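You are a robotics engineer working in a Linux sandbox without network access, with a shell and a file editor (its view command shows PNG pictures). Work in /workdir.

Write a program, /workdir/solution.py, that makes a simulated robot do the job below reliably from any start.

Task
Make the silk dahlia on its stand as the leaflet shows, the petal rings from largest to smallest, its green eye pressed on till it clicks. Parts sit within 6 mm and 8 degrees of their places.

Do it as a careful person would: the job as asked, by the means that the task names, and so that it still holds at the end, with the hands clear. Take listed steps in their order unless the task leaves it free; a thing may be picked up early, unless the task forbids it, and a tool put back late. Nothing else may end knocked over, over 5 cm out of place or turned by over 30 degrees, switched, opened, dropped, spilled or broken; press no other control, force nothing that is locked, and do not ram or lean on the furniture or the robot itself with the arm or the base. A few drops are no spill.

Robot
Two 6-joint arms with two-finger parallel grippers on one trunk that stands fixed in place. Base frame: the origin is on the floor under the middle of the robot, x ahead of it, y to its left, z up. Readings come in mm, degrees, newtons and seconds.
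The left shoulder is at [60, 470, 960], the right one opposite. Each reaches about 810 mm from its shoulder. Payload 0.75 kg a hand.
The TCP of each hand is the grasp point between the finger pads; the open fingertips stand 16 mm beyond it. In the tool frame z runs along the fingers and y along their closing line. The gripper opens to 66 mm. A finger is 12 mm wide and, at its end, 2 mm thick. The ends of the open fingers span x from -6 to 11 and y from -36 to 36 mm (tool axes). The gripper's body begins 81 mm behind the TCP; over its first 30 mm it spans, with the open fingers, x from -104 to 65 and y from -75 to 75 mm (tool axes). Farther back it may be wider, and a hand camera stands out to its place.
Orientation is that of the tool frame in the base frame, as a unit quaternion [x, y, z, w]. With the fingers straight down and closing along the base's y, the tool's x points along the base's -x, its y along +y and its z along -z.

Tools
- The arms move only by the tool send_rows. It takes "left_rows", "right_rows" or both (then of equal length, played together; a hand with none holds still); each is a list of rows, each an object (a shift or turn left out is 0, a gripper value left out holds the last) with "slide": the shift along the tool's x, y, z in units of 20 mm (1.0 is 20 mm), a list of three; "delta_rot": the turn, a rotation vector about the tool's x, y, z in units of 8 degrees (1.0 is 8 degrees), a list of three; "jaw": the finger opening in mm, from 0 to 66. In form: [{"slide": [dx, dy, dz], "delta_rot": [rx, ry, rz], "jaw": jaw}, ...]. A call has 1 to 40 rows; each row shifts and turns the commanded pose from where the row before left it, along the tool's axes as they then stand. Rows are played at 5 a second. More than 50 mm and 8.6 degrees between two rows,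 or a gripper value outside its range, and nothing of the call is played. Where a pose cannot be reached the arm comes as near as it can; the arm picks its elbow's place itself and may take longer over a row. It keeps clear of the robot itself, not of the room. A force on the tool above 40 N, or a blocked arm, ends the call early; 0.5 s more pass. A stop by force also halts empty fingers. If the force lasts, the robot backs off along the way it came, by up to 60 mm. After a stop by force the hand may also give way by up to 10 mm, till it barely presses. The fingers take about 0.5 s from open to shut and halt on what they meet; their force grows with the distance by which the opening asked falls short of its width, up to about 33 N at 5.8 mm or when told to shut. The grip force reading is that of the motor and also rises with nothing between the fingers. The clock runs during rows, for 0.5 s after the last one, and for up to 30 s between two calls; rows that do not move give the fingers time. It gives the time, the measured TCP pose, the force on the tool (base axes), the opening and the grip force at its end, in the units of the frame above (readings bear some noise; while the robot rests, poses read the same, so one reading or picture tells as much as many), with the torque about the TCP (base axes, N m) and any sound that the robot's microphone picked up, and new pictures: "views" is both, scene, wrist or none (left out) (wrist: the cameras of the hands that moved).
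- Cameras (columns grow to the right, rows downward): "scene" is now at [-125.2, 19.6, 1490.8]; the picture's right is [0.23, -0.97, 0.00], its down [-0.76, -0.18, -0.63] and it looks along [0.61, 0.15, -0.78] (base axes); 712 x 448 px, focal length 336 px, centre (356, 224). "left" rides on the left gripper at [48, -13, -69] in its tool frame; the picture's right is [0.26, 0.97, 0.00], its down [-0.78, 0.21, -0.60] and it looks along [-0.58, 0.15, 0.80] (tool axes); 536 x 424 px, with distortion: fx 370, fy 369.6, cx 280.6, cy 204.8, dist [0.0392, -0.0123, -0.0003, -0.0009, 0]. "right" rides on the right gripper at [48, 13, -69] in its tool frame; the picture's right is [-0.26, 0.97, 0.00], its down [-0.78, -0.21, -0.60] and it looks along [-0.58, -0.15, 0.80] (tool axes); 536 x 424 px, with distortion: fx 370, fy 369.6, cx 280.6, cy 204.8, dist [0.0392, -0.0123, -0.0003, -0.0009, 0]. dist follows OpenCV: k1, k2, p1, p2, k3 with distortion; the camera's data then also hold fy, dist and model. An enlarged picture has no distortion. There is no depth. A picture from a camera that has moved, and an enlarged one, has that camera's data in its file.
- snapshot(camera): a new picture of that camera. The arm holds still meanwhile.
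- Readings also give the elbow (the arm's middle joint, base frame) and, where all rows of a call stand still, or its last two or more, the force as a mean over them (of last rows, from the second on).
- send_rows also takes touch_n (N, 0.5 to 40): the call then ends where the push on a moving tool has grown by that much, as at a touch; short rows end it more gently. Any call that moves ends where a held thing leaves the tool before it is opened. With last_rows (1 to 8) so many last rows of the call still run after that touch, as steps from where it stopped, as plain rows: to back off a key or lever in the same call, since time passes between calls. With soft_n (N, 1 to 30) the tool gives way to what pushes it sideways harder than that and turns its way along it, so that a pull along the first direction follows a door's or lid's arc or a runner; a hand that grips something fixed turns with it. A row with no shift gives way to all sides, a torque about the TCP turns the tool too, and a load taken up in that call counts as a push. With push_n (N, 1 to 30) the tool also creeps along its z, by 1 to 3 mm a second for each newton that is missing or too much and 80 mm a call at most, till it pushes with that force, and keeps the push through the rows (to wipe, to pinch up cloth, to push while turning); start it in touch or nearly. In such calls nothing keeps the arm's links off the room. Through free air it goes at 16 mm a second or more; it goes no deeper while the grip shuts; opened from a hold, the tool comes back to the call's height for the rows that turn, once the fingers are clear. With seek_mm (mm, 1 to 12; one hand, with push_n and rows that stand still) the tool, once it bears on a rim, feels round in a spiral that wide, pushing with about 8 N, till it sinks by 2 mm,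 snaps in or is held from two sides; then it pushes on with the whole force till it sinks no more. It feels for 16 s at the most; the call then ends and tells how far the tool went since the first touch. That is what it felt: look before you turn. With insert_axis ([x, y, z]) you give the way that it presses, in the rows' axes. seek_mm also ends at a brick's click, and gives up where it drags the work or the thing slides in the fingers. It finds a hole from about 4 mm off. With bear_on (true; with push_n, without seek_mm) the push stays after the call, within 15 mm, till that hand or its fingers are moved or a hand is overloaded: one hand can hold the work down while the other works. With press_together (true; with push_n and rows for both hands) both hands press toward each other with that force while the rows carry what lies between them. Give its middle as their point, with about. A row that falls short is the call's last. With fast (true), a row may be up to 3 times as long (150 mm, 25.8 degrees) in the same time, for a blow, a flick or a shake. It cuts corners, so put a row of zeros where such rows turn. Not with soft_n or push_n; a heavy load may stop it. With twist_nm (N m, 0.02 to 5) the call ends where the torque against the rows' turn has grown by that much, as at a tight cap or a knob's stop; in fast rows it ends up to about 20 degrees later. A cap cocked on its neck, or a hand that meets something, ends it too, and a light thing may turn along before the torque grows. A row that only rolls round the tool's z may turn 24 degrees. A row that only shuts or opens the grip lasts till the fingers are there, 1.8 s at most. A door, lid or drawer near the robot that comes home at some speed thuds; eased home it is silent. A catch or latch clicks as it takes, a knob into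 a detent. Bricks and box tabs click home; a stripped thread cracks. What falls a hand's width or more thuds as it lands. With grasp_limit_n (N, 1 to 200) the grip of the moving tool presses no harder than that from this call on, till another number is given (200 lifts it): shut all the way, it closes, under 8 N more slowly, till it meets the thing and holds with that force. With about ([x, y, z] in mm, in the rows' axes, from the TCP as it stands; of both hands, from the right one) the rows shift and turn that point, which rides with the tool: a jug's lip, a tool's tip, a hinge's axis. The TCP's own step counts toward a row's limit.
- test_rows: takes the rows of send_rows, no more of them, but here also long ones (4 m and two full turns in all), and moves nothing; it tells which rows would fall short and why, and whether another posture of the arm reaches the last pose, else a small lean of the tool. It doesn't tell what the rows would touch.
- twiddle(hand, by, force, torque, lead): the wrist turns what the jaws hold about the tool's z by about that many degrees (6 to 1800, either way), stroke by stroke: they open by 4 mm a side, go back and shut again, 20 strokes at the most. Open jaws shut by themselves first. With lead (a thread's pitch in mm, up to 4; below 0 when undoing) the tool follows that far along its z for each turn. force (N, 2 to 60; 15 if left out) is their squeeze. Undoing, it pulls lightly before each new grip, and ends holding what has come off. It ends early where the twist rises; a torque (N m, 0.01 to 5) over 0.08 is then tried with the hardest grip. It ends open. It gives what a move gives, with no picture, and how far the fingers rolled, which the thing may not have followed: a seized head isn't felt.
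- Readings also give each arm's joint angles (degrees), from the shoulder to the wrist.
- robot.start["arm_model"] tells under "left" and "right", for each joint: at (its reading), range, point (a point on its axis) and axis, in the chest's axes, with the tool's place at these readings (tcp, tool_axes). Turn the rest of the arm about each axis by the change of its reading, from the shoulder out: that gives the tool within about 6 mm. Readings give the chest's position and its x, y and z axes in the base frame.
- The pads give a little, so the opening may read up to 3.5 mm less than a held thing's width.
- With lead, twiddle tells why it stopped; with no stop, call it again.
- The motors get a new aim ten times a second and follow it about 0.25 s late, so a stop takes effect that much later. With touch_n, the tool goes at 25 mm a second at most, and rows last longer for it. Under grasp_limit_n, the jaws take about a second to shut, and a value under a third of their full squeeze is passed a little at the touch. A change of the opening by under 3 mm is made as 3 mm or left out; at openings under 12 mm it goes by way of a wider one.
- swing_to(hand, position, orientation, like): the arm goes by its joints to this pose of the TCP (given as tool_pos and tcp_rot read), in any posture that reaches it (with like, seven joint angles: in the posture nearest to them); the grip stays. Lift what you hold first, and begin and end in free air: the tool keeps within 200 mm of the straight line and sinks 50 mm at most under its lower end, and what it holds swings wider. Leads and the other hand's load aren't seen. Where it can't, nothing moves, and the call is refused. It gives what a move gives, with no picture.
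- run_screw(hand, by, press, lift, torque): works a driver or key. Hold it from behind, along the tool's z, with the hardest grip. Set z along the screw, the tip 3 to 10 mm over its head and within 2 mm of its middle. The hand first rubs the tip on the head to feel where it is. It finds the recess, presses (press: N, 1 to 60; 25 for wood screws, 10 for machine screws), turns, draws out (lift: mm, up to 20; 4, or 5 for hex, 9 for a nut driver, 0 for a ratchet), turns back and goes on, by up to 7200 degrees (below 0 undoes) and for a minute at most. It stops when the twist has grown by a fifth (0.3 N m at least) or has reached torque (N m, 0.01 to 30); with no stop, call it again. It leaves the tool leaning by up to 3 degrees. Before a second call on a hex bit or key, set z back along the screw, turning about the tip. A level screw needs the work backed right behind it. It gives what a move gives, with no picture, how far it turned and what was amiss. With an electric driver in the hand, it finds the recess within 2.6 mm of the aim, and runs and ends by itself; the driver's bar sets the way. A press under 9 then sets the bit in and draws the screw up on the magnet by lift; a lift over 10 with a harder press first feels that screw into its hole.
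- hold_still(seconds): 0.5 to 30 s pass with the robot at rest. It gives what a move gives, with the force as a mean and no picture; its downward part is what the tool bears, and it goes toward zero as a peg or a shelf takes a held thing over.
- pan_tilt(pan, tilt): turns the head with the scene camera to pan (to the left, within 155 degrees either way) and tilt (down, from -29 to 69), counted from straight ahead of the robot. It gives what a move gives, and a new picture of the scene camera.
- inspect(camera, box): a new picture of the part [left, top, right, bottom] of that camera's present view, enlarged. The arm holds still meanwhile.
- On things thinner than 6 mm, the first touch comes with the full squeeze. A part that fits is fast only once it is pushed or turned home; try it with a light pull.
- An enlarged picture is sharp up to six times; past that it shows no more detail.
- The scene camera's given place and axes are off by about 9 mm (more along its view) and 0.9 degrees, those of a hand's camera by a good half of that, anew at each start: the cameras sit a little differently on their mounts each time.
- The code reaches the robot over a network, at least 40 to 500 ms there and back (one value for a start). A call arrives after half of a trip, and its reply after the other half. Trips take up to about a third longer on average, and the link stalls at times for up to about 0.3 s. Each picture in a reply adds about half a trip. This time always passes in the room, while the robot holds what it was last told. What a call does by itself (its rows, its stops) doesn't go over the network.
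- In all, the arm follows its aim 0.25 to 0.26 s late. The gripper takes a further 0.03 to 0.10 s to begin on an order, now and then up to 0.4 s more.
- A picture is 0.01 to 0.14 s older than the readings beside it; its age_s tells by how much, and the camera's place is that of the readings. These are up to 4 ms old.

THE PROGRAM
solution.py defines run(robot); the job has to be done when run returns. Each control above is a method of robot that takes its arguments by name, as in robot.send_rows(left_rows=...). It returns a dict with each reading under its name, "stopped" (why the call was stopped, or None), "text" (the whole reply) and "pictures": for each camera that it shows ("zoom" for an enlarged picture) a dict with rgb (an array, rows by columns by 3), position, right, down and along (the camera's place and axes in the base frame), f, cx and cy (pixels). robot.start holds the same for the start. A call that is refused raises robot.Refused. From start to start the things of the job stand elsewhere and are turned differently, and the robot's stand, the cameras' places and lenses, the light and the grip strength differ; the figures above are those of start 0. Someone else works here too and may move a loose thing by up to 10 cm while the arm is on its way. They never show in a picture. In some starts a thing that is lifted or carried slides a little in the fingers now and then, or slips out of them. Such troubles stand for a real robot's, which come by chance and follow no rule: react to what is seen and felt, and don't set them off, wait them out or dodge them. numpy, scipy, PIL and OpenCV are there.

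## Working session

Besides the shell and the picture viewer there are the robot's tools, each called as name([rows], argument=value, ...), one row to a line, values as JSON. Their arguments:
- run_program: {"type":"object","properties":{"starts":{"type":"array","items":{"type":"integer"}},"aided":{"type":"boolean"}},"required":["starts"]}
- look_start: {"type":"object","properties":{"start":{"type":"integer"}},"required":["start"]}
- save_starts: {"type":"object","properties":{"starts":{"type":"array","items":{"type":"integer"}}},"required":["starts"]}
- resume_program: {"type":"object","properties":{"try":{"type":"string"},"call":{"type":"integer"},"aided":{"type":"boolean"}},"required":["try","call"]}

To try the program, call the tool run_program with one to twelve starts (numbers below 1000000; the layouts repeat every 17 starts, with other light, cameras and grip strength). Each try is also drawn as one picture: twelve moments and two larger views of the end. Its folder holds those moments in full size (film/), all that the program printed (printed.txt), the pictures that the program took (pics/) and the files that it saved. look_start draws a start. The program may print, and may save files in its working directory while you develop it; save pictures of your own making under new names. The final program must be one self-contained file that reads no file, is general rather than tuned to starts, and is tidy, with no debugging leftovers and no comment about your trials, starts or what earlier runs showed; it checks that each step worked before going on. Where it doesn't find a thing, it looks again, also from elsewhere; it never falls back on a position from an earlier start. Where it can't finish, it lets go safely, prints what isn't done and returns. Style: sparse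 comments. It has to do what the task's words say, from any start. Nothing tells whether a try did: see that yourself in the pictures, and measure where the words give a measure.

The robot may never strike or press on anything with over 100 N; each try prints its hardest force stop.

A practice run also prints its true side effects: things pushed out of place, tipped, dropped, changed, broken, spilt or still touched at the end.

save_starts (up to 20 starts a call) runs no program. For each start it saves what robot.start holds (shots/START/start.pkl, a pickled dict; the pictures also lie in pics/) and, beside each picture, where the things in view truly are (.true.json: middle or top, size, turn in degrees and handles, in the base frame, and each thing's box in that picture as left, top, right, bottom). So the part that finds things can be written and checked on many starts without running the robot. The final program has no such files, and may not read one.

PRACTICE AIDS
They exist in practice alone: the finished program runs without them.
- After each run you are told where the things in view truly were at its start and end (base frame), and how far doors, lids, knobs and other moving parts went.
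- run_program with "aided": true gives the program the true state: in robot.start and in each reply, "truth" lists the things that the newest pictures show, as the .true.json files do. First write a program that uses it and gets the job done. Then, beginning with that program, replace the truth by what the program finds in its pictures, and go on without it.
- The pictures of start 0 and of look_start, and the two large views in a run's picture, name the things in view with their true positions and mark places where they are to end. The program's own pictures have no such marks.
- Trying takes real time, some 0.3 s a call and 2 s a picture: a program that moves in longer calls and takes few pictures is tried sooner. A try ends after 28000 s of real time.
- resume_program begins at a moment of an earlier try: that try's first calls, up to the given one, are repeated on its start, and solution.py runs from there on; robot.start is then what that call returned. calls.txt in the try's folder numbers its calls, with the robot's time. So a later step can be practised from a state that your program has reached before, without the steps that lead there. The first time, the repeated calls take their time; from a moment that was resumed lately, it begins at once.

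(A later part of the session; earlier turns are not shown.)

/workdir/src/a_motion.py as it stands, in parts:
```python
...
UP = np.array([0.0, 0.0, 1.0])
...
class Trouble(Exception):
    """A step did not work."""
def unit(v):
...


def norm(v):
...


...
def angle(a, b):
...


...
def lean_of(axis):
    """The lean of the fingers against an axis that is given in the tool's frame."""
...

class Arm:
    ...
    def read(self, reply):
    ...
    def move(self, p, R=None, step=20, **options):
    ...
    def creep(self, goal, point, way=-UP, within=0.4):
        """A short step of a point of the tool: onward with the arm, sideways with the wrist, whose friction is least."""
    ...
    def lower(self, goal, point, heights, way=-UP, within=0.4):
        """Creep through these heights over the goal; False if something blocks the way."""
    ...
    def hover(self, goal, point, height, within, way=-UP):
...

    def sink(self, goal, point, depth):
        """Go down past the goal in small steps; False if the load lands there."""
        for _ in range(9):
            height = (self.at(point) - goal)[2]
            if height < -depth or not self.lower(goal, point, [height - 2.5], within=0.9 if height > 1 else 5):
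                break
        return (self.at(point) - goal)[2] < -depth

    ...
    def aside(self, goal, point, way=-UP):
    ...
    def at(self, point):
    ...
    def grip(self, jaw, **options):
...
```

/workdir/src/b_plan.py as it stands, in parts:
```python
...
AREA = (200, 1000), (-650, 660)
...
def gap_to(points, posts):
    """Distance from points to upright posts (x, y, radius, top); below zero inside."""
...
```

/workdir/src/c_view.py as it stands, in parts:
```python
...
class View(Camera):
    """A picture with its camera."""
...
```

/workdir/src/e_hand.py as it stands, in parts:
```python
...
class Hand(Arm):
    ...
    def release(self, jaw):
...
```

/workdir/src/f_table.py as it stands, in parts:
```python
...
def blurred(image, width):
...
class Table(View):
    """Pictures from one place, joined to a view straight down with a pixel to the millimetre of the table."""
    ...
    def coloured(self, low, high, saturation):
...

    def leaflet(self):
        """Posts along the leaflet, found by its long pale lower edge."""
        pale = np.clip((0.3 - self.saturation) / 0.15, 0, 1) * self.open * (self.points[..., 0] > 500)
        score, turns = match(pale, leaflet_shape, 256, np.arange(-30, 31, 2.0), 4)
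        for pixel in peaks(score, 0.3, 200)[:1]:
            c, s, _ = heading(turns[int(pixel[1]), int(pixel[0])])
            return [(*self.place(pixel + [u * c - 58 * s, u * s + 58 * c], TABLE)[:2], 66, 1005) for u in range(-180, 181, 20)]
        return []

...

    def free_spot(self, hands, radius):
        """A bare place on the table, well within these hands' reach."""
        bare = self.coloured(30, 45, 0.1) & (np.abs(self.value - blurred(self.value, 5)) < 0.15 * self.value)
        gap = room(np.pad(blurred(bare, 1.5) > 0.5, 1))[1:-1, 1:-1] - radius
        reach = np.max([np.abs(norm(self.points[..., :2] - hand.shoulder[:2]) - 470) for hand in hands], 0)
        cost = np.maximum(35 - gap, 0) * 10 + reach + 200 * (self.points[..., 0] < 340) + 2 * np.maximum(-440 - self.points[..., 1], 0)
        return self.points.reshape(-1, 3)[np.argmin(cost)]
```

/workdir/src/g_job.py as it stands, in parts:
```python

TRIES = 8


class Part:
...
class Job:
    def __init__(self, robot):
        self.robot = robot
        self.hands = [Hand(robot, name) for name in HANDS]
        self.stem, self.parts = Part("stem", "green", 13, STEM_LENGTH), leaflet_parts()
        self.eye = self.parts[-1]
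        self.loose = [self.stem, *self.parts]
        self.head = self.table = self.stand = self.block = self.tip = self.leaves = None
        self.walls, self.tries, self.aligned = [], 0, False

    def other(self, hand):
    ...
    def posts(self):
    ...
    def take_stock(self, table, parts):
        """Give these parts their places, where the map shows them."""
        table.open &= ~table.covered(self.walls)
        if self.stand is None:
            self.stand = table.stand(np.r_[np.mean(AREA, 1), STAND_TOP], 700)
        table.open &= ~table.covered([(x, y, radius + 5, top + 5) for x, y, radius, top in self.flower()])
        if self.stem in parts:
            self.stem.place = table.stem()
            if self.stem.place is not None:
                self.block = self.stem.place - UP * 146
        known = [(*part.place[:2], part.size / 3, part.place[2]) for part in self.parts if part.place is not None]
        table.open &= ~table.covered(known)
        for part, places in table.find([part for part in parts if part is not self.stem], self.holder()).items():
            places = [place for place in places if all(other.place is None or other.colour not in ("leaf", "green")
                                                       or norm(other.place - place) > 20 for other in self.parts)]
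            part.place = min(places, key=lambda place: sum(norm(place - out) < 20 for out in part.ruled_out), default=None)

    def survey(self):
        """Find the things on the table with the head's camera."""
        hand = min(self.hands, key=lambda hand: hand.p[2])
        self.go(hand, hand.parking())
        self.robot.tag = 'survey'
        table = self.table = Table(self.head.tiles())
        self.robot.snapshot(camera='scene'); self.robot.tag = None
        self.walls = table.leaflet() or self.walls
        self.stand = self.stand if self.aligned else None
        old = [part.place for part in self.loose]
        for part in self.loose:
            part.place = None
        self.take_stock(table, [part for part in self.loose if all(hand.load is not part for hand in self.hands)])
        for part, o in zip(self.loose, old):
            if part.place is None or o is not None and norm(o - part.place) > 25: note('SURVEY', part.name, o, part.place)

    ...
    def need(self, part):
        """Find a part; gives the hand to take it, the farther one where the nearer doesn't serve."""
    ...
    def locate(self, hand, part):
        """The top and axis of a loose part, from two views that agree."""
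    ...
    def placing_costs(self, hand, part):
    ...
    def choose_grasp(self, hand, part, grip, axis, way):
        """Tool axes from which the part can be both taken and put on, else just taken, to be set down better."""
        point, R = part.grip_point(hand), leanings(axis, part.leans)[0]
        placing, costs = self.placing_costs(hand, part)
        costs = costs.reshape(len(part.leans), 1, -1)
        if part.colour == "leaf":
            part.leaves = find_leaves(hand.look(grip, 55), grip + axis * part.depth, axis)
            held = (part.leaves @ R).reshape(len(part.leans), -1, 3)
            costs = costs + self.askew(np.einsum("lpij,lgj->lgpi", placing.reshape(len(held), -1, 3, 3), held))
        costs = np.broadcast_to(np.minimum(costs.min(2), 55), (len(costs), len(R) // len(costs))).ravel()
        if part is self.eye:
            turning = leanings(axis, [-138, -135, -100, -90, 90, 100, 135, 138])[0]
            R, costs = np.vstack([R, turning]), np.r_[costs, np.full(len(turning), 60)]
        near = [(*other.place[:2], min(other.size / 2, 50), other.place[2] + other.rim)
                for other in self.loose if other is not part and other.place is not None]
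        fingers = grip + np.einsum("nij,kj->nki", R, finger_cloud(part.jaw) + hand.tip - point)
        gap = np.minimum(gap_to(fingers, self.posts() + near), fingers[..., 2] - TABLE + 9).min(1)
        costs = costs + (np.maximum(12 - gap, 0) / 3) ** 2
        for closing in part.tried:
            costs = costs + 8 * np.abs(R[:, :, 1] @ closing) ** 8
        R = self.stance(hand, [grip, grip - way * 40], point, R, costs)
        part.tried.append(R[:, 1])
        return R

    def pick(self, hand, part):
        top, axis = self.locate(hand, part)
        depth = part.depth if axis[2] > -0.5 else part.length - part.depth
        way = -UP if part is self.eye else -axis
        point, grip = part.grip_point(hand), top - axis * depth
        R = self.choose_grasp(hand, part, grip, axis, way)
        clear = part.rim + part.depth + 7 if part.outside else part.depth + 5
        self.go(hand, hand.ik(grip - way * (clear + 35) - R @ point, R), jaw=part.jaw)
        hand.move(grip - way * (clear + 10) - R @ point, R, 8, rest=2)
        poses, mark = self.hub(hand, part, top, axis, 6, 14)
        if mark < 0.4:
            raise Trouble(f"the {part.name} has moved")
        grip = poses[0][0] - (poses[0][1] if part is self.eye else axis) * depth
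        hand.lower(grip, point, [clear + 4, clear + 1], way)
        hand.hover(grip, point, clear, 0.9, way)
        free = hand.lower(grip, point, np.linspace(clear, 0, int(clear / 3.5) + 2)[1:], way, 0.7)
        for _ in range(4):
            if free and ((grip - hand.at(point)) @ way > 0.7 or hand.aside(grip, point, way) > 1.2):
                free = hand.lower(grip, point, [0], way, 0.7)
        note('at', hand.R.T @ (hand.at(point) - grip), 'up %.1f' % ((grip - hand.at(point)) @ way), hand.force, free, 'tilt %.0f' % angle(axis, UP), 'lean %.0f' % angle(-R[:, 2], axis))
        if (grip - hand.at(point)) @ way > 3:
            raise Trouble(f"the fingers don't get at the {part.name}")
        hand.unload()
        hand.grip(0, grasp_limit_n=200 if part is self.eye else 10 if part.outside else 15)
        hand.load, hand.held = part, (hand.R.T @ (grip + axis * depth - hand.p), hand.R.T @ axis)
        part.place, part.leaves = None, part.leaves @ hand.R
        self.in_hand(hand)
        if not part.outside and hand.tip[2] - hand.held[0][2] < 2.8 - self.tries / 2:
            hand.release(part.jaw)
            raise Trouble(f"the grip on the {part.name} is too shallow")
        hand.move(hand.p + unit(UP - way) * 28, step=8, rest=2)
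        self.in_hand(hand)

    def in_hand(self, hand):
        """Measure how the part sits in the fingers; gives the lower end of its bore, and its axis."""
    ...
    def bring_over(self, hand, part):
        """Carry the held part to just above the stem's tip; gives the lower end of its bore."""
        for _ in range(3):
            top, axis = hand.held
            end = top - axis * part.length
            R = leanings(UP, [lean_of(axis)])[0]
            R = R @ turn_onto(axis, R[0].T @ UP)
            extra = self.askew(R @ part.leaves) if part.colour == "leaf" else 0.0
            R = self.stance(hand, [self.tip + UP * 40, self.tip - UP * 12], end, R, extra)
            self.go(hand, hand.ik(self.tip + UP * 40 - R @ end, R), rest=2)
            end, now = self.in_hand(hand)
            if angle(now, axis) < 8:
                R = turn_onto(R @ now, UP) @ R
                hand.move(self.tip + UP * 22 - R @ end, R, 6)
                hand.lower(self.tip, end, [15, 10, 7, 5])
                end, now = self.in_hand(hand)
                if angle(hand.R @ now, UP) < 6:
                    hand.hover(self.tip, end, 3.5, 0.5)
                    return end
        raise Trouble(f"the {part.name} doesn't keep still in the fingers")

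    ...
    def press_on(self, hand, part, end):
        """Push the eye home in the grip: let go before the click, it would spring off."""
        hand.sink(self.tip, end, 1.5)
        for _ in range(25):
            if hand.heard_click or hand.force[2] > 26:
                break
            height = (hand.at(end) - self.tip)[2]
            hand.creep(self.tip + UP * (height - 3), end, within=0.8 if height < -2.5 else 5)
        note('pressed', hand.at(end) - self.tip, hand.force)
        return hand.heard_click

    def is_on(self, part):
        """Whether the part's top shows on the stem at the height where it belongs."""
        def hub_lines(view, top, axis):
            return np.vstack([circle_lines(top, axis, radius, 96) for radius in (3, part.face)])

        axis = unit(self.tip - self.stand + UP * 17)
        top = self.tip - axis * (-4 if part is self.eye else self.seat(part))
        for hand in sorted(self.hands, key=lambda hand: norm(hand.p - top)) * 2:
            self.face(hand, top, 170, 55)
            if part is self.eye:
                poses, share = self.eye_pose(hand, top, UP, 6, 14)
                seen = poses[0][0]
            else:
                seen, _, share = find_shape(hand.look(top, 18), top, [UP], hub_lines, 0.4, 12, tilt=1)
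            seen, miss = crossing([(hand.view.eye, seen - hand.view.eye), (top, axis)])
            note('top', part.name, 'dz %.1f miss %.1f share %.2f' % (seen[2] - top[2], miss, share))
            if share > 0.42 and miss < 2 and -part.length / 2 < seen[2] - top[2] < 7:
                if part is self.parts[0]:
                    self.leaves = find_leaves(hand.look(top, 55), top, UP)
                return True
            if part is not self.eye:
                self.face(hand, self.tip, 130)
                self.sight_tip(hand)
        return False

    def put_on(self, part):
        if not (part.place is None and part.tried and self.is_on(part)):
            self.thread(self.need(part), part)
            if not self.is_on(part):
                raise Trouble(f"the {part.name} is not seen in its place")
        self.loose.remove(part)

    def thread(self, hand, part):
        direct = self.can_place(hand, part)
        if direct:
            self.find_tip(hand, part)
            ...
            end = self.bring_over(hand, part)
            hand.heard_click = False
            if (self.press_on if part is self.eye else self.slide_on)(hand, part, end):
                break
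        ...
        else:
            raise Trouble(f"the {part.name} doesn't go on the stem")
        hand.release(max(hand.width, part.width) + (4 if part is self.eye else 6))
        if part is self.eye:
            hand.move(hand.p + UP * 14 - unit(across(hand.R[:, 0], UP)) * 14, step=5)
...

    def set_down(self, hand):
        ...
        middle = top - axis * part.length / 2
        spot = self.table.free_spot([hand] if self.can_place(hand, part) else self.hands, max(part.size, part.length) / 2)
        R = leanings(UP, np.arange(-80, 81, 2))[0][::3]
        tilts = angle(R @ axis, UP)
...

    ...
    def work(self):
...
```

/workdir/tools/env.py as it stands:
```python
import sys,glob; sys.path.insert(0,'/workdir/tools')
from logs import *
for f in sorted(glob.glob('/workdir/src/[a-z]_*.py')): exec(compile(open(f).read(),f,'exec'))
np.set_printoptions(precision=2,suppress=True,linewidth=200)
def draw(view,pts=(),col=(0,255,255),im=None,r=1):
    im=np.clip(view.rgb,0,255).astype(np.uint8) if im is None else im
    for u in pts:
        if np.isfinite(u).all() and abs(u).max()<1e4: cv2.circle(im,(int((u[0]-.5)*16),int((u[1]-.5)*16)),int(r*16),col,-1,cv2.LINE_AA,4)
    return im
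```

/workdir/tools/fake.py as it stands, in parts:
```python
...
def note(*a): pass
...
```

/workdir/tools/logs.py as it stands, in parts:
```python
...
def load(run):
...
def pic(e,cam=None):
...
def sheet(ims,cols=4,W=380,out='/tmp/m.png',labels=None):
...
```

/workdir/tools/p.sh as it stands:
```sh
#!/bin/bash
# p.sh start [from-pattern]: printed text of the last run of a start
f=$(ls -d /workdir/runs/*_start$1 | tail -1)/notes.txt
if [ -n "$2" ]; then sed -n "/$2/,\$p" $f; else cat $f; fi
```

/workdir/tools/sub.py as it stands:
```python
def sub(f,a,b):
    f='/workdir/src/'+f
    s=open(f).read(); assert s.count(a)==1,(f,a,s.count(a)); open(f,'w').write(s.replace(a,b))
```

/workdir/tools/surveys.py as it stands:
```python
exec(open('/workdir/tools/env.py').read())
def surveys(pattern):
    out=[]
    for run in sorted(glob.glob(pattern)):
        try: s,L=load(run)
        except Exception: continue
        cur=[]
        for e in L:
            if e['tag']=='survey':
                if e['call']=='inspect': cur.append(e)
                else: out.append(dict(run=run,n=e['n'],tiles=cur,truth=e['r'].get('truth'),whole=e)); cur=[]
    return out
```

View /tmp/m.png

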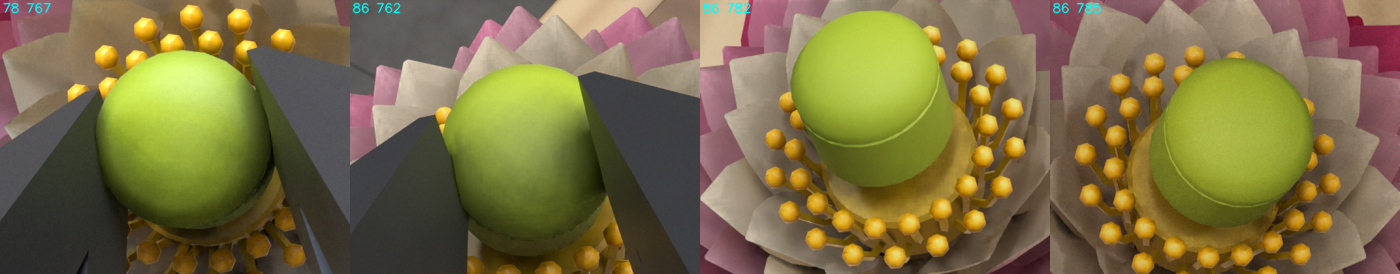

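```bash
cd /workdir && python3 tools/tr.py runs/044_start86 711 725 "flower eye" | cut -c1-130; tools/p.sh 68 "crown'" | head -40 | cut -c1-130; tools/p.sh 68 | head -5; python3 - <<'E'
exec(open('/workdir/tools/env.py').read())
ims=[];lab=[]
for run,ns in (('044_start86',list(range(705,726))),('044_start68',range(700,726))):
    s,L=load('runs/'+run)
    for e in L:
        if e['n'] in ns and e['r']['pictures'] and not e['tag']: ims.append(pic(e)['rgb']); lab.append(run[-2:]+' %d'%e['n'])
s,L=load('runs/044_start86')
ims+=[pic(e)['rgb'] for e in L[690:703] if e['r']['pictures']][-5:]; lab+=['']*5
sheet(ims,6,260,labels=lab)
E
```

```text
711 r [408.5, -170.6, 806.6] w 27.9 0.1 [1.4, 1.0, 1.7]  ([421, -162, 748], 88)
712 r [408.4, -171.0, 777.1] w 27.9 0.1 [-0.8, -0.3, 2.6]  ([421, -162, 748], 88)
713 inspect ([421, -162, 748], 88)
714 r [411.6, -170.6, 774.2] w 27.9 0.1 [-1.3, -1.9, 2.1]  ([421, -162, 748], 88)
715 r [413.3, -170.4, 773.0] w 27.9 0.1 [-0.3, -0.6, 1.9]  ([421, -162, 748], 88)
716 r [412.1, -170.1, 771.6] w 27.9 0.1 [-1.5, -1.3, 0.2]  ([421, -162, 748], 88)
717 r [411.7, -170.9, 768.1] w 27.9 0.1 [-1.5, -1.9, 2.7]  ([421, -162, 748], 88)
718 r [412.9, -169.7, 765.6] w 27.9 0.1 [0.0, 0.2, 1.8]  ([421, -162, 748], 88)
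719 r [410.6, -172.2, 762.6] w 27.9 0.0 [-2.3, -2.9, 0.6]  ([421, -162, 748], 88)
720 r [412.5, -169.4, 761.8] w 28.1 0.5 [-4.3, -4.4, 6.1]  ([421, -162, 748], 88)
721 r [412.8, -169.3, 761.8] w 28.1 0.6 [-4.5, -1.9, 6.4]  ([421, -162, 748], 88)
722 r [412.8, -169.6, 761.6] w 27.7 0.1 [-5.9, -2.6, 12.0]  ([421, -162, 748], 88)
723 r [412.8, -169.4, 761.8] w 27.9 0.2 [-0.3, -0.4, 4.1]  ([421, -162, 748], 88)
724 r [411.7, -169.3, 761.4] w 13.3 32.7 [0.3, 0.6, 1.6]  ([422, -160, 748], 88)
725 inspect ([422, -160, 748], 88)
== put_on ['stamen crown']
  [706]    view [0. 0. 0.] tilt 0 0 mark 0.00
  [709]    view [ 2.09 -0.4  23.65] tilt 41 41 mark 0.00
  [712]    view [ 34.59  15.03 -15.58] tilt 41 105 mark 0.09
  [715]    view [0. 0. 0.] tilt 0 0 mark 0.00
  [718]    view [40.01 -3.86 13.66] tilt 72 72 mark 0.00
  [721]    view [  7.43 -29.34 -32.59] tilt 54 54 mark 0.00
  [724]    view [ 34.65  -3.62 -15.23] tilt 56 56 mark 0.00
  [724] TROUBLE the stamen crown is not where it was seen
  [741] SURVEY stamen crown [ 324.06 -342.37  757.  ] [ 324.06 -293.46  757.  ]
  [746]    view [ 26.46 -10.3    2.56] tilt 16 16 mark 0.00
  [749]    view [13.47  7.71  8.27] tilt 26 26 mark 0.00
  [752]    view [ 5.64 -2.71 30.37] tilt 42 42 mark 0.00
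  [755]    view [0. 0. 0.] tilt 0 0 mark 0.00
  [758]    view [0. 0. 0.] tilt 0 0 mark 0.00
  [761]    view [0. 0. 0.] tilt 0 0 mark 0.00
  [764]    view [11.48 34.6  21.78] tilt 39 39 mark 0.00
  [764] TROUBLE the stamen crown is not where it was seen
  [781] SURVEY stamen crown [ 324.06 -293.46  757.  ] [324.06 198.58 757.  ]
  [787]    view [0. 0. 0.] tilt 0 0 mark 0.00
  [790]    view [ 34.65  -3.25 -11.62] tilt 24 24 mark 0.00
  [793]    view [-13.91  26.21  -1.08] tilt 50 118 mark 0.14
  [796]    view [0. 0. 0.] tilt 0 0 mark 0.00
  [799]    view [ 34.09 -11.73  -1.12] tilt 47 47 mark 0.00
  [802]    view [0. 0. 0.] tilt 0 0 mark 0.00
  [805]    view [21.47 19.18 16.67] tilt 42 42 mark 0.00
  [805] TROUBLE the stamen crown is not where it was seen
  [822] SURVEY stamen crown [324.06 198.58 757.  ] [324.06 262.16 757.  ]
  [828]    view [0. 0. 0.] tilt 0 0 mark 0.00
  [831]    view [ 4.02 -0.32 28.86] tilt 34 34 mark 0.00
  [834]    view [-12.08  -5.1   33.46] tilt 52 119 mark 0.11
  [837]    view [ -1.89 -18.4    5.41] tilt 56 56 mark 0.00
  [840]    view [0. 0. 0.] tilt 0 0 mark 0.00
  [843]    view [0. 0. 0.] tilt 0 0 mark 0.00
  [846]    view [ 34.23 -11.4   -7.16] tilt 34 34 mark 0.00
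  [846] TROUBLE the stamen crown is not where it was seen
  [863] SURVEY stamen crown [324.06 262.16 757.  ] [325.04 144.78 757.  ]
  [869]    view [0. 0. 0.] tilt 0 0 mark 0.00
  [872]    view [0. 0. 0.] tilt 0 0 mark 0.00
  [875]    view [-6.59 28.68 -0.41] tilt 6 6 mark 0.00
== calibrate ['left']
  [22] calibrated left 82 mm ring 0 [0. 0. 0. 0. 0. 0.] 
  [22] TROUBLE the 82 mm ring did not serve to calibrate the left arm
  [39] SURVEY 82 mm ring [302.04  31.64 757.  ] [302.1  -40.64 757.  ]
  [73] calibrated left 96 mm ring 10 [ 0.    0.37  0.2   1.34 -1.61 -3.  ] scatter 0.27
```

View /tmp/m.png

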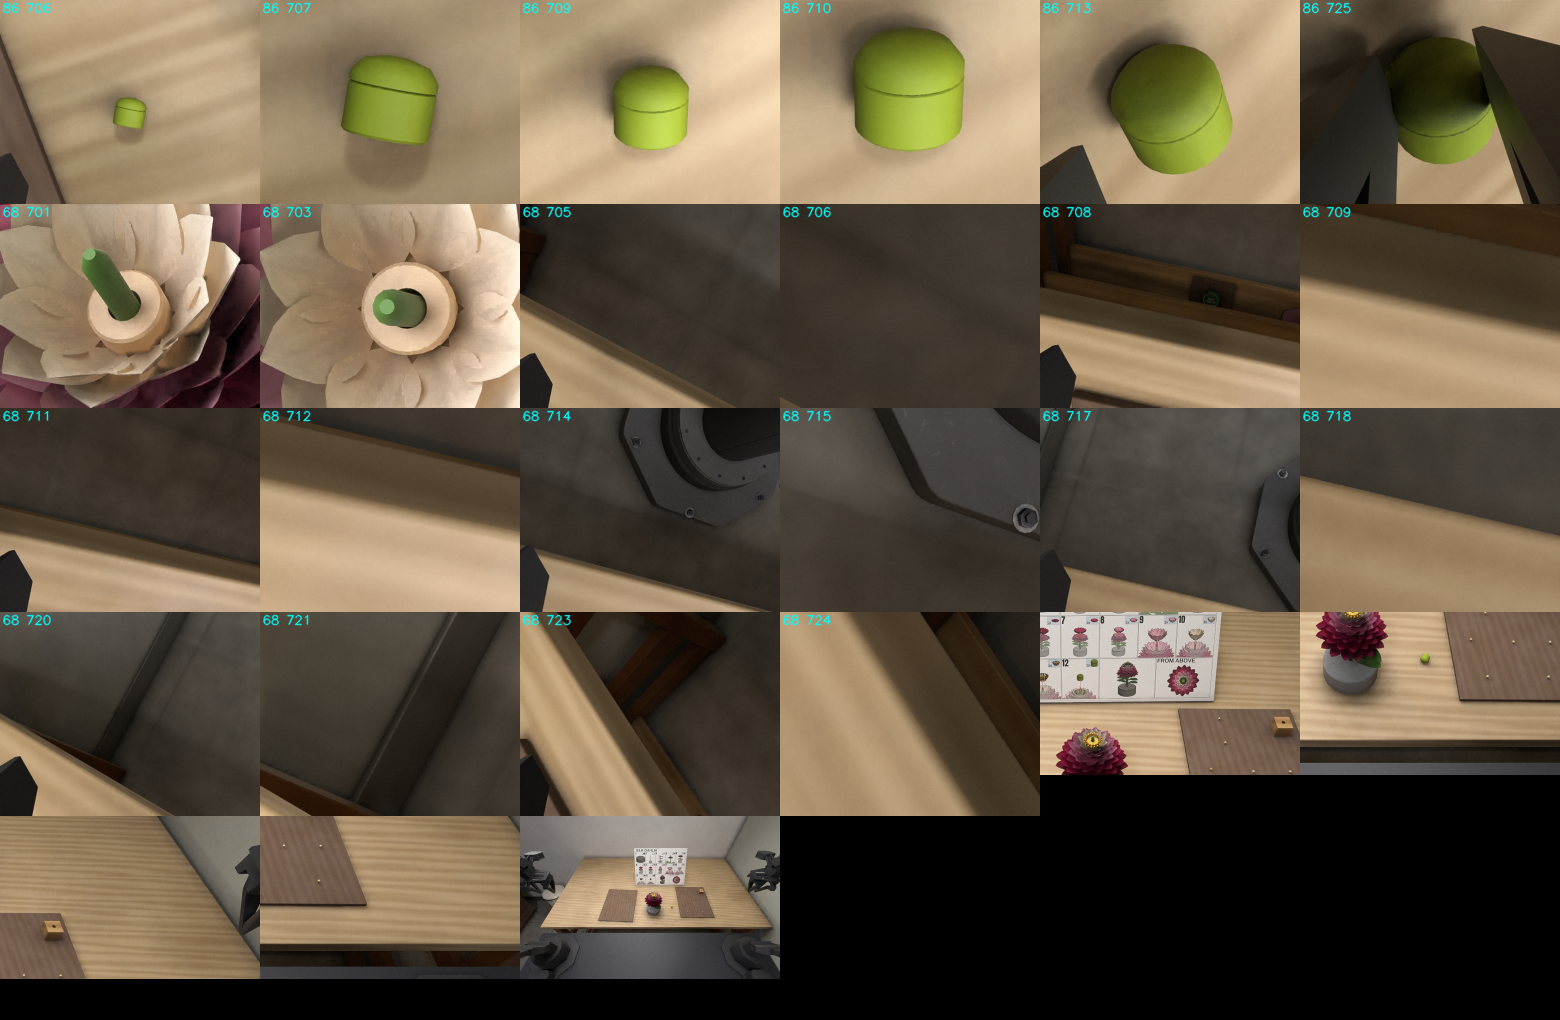

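```bash
cd /workdir && cat tools/chk_survey.py; cat > /tmp/edge.py <<'E'
exec(open('/workdir/tools/env.py').read())
ims=[];lab=[]
for d in sorted(glob.glob('runs/04[2-4]*'))[::2]:
    s,L=load(d); V=[]
    for e in L:
        if e['tag']=='survey' and e['call']=='inspect': V.append(View(pic(e)))
        elif V: break
    T=Table(V)
    im=np.clip(T.rgb,0,255).astype(np.uint8)[:230][::-1]
    ims.append(im); lab.append(d+' %d'%len(V))
sheet(ims,2,900,labels=lab)
E
python3 /tmp/edge.py
```

```text
exec(open('/workdir/tools/surveys.py').read())
import time
S=surveys(sys.argv[1]); ims=[]; lab=[]; seen=set(); worst={}; margins=[]
for s in S:
    tr=s['truth'] or []
    get=lambda k,size=None:[t for t in tr if k in t['name'] and (size is None or t['size'][0]==size)]
    key=(s['run'],tuple(tuple(t['centre']) for t in tr if t['centre'][2]<800 and 'board' not in t['name']), tuple(t['centre'][2]>800 for t in tr))
    if key in seen or not get('stand'): continue
    seen.add(key)
    T=Table([View(pic(e)) for e in s['tiles']])
    walls=T.leaflet(); T.open&=~T.covered(walls); st=T.stand(); tst=np.array(get('stand')[0]['centre'])+UP*20
    bad=[]
    if st is None or norm(st-tst)>35: bad.append(('stand',st)); st=tst
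    off=st-tst
    lf=get('leaflet')
    if not walls or (lf and norm(np.mean(walls,0)[:2]-lf[0]['centre'][:2]-off[:2])>30): bad.append('leaflet')
    posts=[(*st[:2],54,STAND_TOP)]
    stem=get('stem'); c=np.array(stem[0]['centre']) if stem else None
    if c is not None and norm(c[:2]-tst[:2])>60 and 830<c[2]<845:
        f=T.stem(); blk=c+off
        if f is None or norm((f-c-off)[:2])>25: bad.append(('stem',f))
        else: worst['stem']=max(worst.get('stem',0),norm((f-c-off)[:2]))
        posts.append((*blk[:2],10,930))
    elif c is None or norm(c[:2]-tst[:2])<20: T.open&=~T.covered([(*st[:2],70,900),(*st[:2],30,935)])
    if 'blk' in globals(): posts.append((*blk[:2],26,BOARD+36))
    col=[t for t in get('collar') if t['centre'][2]<790]
    P=[col[:1] if len(col)==2 else [],col[-1:],get('calyx')]+[get('ring',z) for z in (124,110,96,82,62,48)]+[get('crown'),get('eye')]
    parts={p:np.array(t[0]['centre']) for p,t in zip(leaflet_parts(),P) if t and t[0]['centre'][2]<790}
    F=T.find(list(parts),posts)
    for p,c in parts.items():
        d=[norm((f-c-off)[:2]) for f in F[p]]; k=int(np.argmin(d)) if d else -1
        if k<0 or d[k]>28 or k>(p.colour=='leaf' and len(col)==2): bad.append((p.name,k,round(d[k]) if d else None))
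        else: worst[p.colour]=max(worst.get(p.colour,0),round(d[k]))
        if p.colour=='cream' and len(F[p]): margins.append([round(float(T.dbg[int(q[1]),int(q[0])]),2) for q in T.creams(posts)[:2]])
    if bad:
        print(s['run'],s['n'],bad); im=np.clip(T.rgb,0,255).astype(np.uint8); im[~T.open]//=2
        for p in parts: draw(T,[T.project(f) for f in F[p][:1]],(0,255,255),im,5)
        ims.append(im[::-1,::-1][40:,100:-30]); lab.append(f"{s['run']} {s['n']}")
print(len(seen),worst); print(*margins)
if ims: sheet(ims[:8],2,700,labels=lab)
```

View /tmp/m.png

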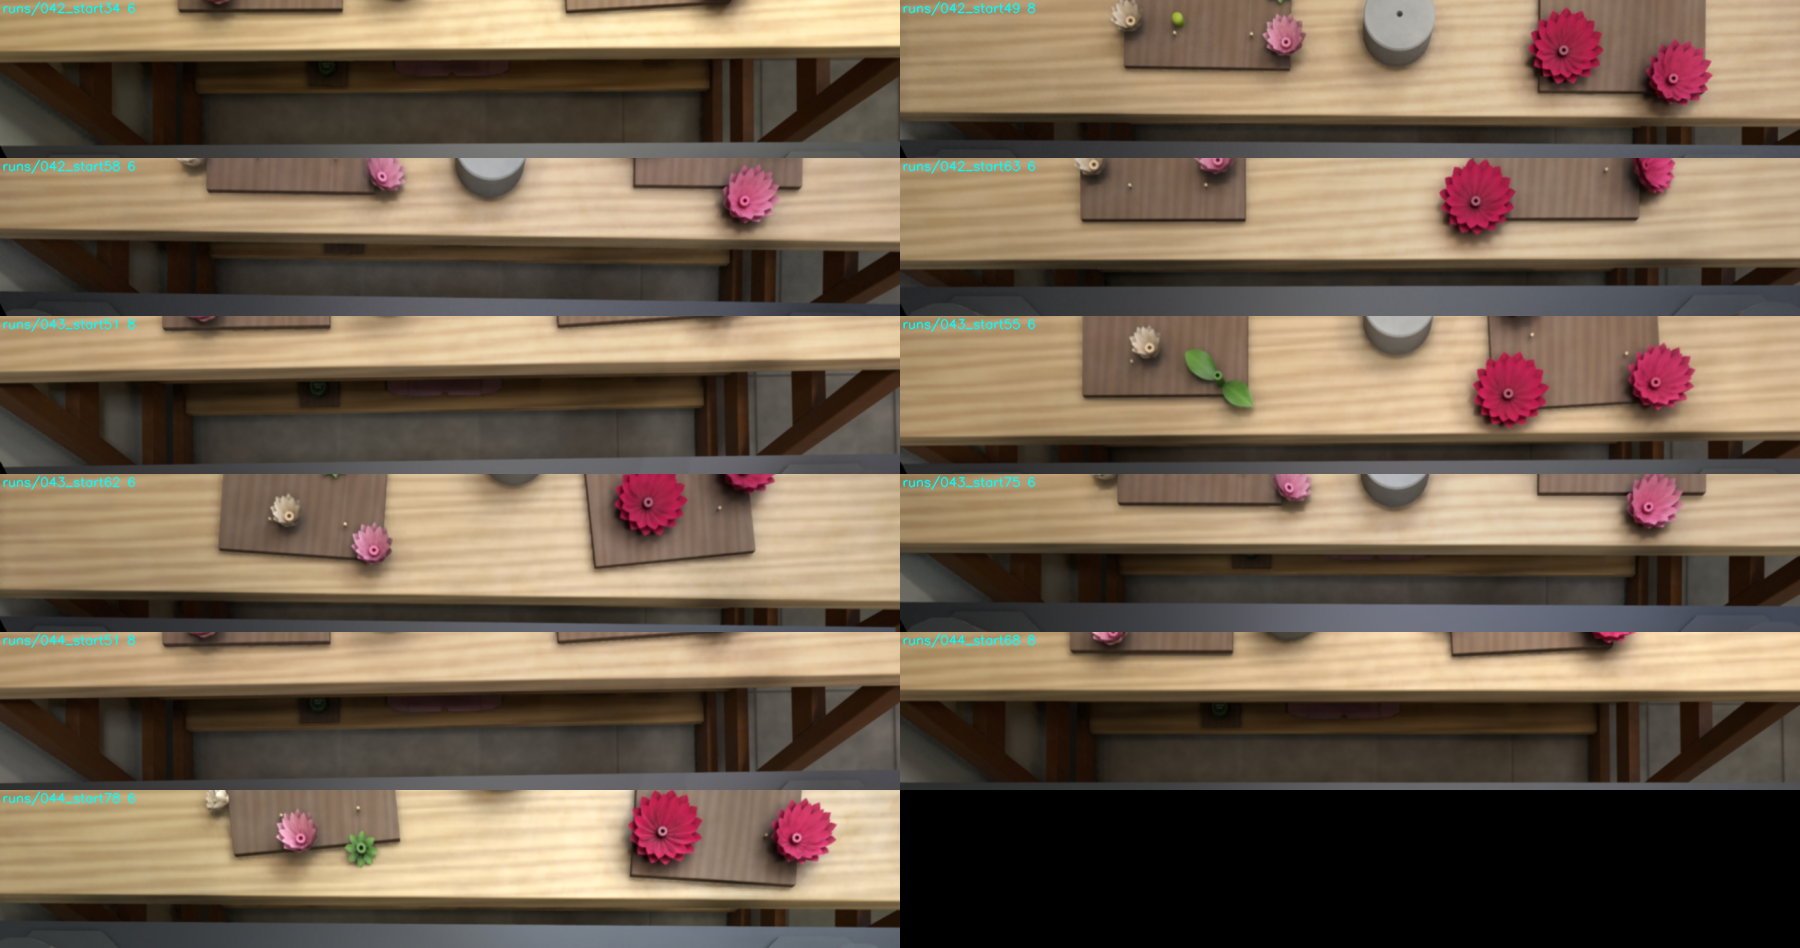

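```bash
cd /workdir && cat > /tmp/e.py <<'E'
import sys; sys.path.insert(0,'/workdir/tools')
from sub import sub
P,F,T,J='b_plan.py','d_find.py','f_table.py','g_job.py'
sub(T,'''    def leaflet(self):''','''    def top(self):
        """What lies behind the table's front edge."""
        wood = blurred(self.coloured(20, 55, 0.2) & (self.value > 0.36), 4) > 0.8
        right, left = np.median(wood.argmax(0).reshape(2, -1), 1)
        return self.pixels[..., 1] > right + (left - right) * (2 * self.pixels[..., 0] / self.size[0] - 0.5) + 12

    def leaflet(self):''')
sub(T,'''    def free_spot(self, hands, radius):
        """A bare place on the table, well within these hands' reach."""''','''    def free_spot(self, hands, radius, posts):
        """A bare place on the table, well within these hands' reach and with room to work."""''')
sub(T,''' + 200 * (self.points[..., 0] < 340) + 2 * np.maximum(-440 - self.points[..., 1], 0)
''','''
        room_round = np.minimum(gap_to(self.points, posts), self.points[..., 1] - AREA[1][0] - 20)
        cost += 200 * (self.points[..., 0] < 340) + np.maximum(140 - room_round, 0)
''')
sub(J,'''max(part.size, part.length) / 2)
''','''max(part.size, part.length) / 2, self.posts())
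''')
sub(J,'''        table.open &= ~table.covered(self.walls)
''','''        table.open &= self.tabletop & ~table.covered(self.walls)
''')
sub(J,'''        self.walls = table.leaflet() or self.walls
''','''        self.tabletop, self.walls = table.top(), table.leaflet() or self.walls
''')
sub(J,'''        self.head = self.table = self.stand''','''        self.head = self.table = self.tabletop = self.stand''')
sub(J,'''        self.walls, self.tries, self.aligned = [], 0, False
''','''        self.walls, self.tries, self.aligned, self.clicked = [], 0, False, False
''')
sub(J,'''        costs = costs + (np.maximum(12 - gap, 0) / 3) ** 2
''','''        costs = costs + (np.maximum(12 - gap, 0) / 3) ** 2
        if part is self.eye:
            costs = costs + np.maximum(grip[2] - 6 - fingers[..., 2].min(1), 0) ** 2
''')
sub(J,'''    def pick(self, hand, part):
        top, axis = self.locate(hand, part)
        depth''','''    def grasp(self, hand, part, top, axis):
        """Close the fingers on a part; gives the way they came."""
        depth''')
sub(J,'''        hand.lower(grip, point, [clear + 4, clear + 1], way)
        hand.hover(grip, point, clear, 0.9, way)
        free = hand.lower(grip, point, np.linspace(clear, 0, int(clear / 3.5) + 2)[1:], way, 0.7)
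        for _ in range(4):
            if free and ((grip - hand.at(point)) @ way > 0.7 or hand.aside(grip, point, way) > 1.2):
                free = hand.lower(grip, point, [0], way, 0.7)
        note('at', hand.R.T @ (hand.at(point) - grip), 'up %.1f' % ((grip - hand.at(point)) @ way), hand.force, free, 'tilt %.0f' % angle(axis, UP), 'lean %.0f' % angle(-R[:, 2], axis))
        if (grip - hand.at(point)) @ way > 3:
''','''        for _ in range(3):
            short = hand.reach_for(grip, point, clear, way)
            note('at', hand.R.T @ (hand.at(point) - grip), 'up %.1f' % short, hand.force, 'tilt %.0f' % angle(axis, UP), 'lean %.0f' % angle(-R[:, 2], axis))
            if short > -2 or not part.outside:
                break
            hand.move(grip - way * (clear + 10) - R @ point, R, 8)
        if short > 3:
''')
sub('a_motion.py','''    def sink(self, goal, point, depth):''','''    def reach_for(self, goal, point, clear, way):
        """Line up at a clear height and creep to the goal; gives by how much the point stays short."""
        self.lower(goal, point, [clear + 4, clear + 1], way)
        self.hover(goal, point, clear, 0.9, way)
        free = self.lower(goal, point, np.linspace(clear, 0, int(clear / 3.5) + 2)[1:], way, 0.7)
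        for _ in range(4):
            if free and ((goal - self.at(point)) @ way > 0.7 or self.aside(goal, point, way) > 1.2):
                free = self.lower(goal, point, [0], way, 0.7)
        return (goal - self.at(point)) @ way

    def sink(self, goal, point, depth):''')
sub(J,'''        if not part.outside and hand.tip[2] - hand.held[0][2] < 2.8 - self.tries / 2:
            hand.release(part.jaw)
            raise Trouble(f"the grip on the {part.name} is too shallow")
        hand.move(hand.p + unit(UP - way) * 28, step=8, rest=2)
        self.in_hand(hand)
''','''        if not self.well_held(hand):
            hand.release(part.jaw)
            raise Trouble(f"the grip on the {part.name} is poor")
        return way

    def well_held(self, hand):
        """The pads have to cover enough of a hub or the eye, but not reach down to where the stamens will be."""
        part, (top, axis) = hand.load, hand.held
        if part.outside and part is not self.eye or abs(lean_of(axis)) > 75:
            return True
        covered, reached = hand.tip[2] - top[2], (top - hand.tip + [5, 0, 0]) @ axis
        note('   covered %.1f reached %.1f' % (covered, reached))
        return covered > 2.8 - self.tries / 2 and (part is not self.eye or reached < 10 + self.tries / 2)

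    def pick(self, hand, part):
        way = self.grasp(hand, part, *self.locate(hand, part))
        hand.move(hand.p + unit(UP - way) * 28, step=8, rest=2)
        self.in_hand(hand)
''')
sub(J,'''        """Push the eye home in the grip: let go before the click, it would spring off."""
        hand.sink(self.tip, end, 1.5)
        for _ in range(25):
            if hand.heard_click or hand.force[2] > 26:
                break
            height = (hand.at(end) - self.tip)[2]
            hand.creep(self.tip + UP * (height - 3), end, within=0.8 if height < -2.5 else 5)
        note('pressed', hand.at(end) - self.tip, hand.force)
        return hand.heard_click
''','''        """Push the eye till it clicks; False if it lands beside the tip. If it jams, it is left on the tip."""
        hand.heard_click = False
        hand.sink(self.tip, end, 1.5)
        for _ in range(25):
            depth = (self.tip - hand.at(end))[2]
            if hand.heard_click or hand.force[2] > (PRESS if depth > 3 else 14):
                break
            hand.creep(self.tip - UP * (depth + 3), end, within=0.8 if depth > 2.5 else 5)
        note('pressed', hand.at(end) - self.tip, hand.force)
        self.clicked = hand.heard_click
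        if depth > 5 and not self.clicked:
            hand.move(hand.p + UP * (depth - 5))
        return self.clicked or depth > 3.5

    def press_again(self):
        """Take a new grip on the eye where it sits on the tip."""
        hand = min(self.hands, key=lambda hand: self.placing_costs(hand, self.eye)[1].min())
        self.eye.place = self.tip + UP * 9
        self.grasp(hand, self.eye, self.locate(hand, self.eye)[0], UP)
        end = self.in_hand(hand)[0]
        self.tip = np.r_[hand.at(end)[:2], self.tip[2]]
        self.press_on(hand, self.eye, end)
        self.let_go(hand, end)
''')
sub(J,'''            hand.heard_click = False
            if (self.press_on''','''            if (self.press_on''')
sub(J,'''        hand.release(max(hand.width, part.width) + (4 if part is self.eye else 6))
''','''        self.let_go(hand, end)

    def let_go(self, hand, end):
        """Open only a little, so that no finger catches in the petals, and rise over the tip."""
        part = hand.load
        hand.release(max(hand.width, part.width) + (4 if part is self.eye else 6))
''')
sub(J,'''        if not (part.place is None and part.tried and self.is_on(part)):
            self.thread(self.need(part), part)
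            if not self.is_on(part):
                raise Trouble(f"the {part.name} is not seen in its place")
        self.loose.remove(part)
''','''        if not (part.tried and (part.place is None or norm((part.place - self.tip)[:2]) < 15) and self.is_on(part)):
            self.thread(self.need(part), part)
        elif part is self.eye and not self.clicked:
            self.press_again()
        if part is self.eye and not self.clicked:
            raise Trouble("the eye has not clicked")
        if not self.is_on(part):
            raise Trouble(f"the {part.name} is not seen in its place")
        self.loose.remove(part)
''')
sub(J,'''        if not (part.tried and (part.place is None or norm((part.place - self.tip)[:2]) < 15) and self.is_on(part)):''','''        if not (part.tried and part.place is None and self.is_on(part)):''')
sub(J,'''            if share > 0.42 and miss < 2 and -part.length / 2 < seen[2] - top[2] < 7:
''','''            near = miss < 4 and -8 < seen[2] - top[2] < 14 if part is self.eye else miss < 2 and -part.length / 2 < seen[2] - top[2] < 7
            if share > 0.42 and near:
''')
sub(J,'TRIES = 8\n','TRIES = 8\nPRESS = 26\n')
E
python3 /tmp/e.py && cat > /tmp/test1.py <<'E'

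_press=Job.press_on
def _p(self,*a):
    global PRESS
    self.n_press=getattr(self,'n_press',0)+1
    PRESS=7 if self.n_press==1 else 26
    return _press(self,*a)
Job.press_on=_p
E
./build.sh /tmp/test1.py && cat > /tmp/edge.py <<'E'
exec(open('/workdir/tools/env.py').read())
ims=[];lab=[]
for d in sorted(glob.glob('runs/04[2-4]*'))[::2]:
    s,L=load(d); V=[]
    for e in L:
        if e['tag']=='survey' and e['call']=='inspect': V.append(View(pic(e)))
        elif V: break
    T=Table(V)
    im=np.clip(T.rgb,0,255).astype(np.uint8); im[~T.top(),2]=200
    ims.append(im[:230][::-1]); lab.append(d+' %d'%len(V))
sheet(ims,3,500,labels=lab)
E
python3 /tmp/edge.py
```

```text
(no output)
```

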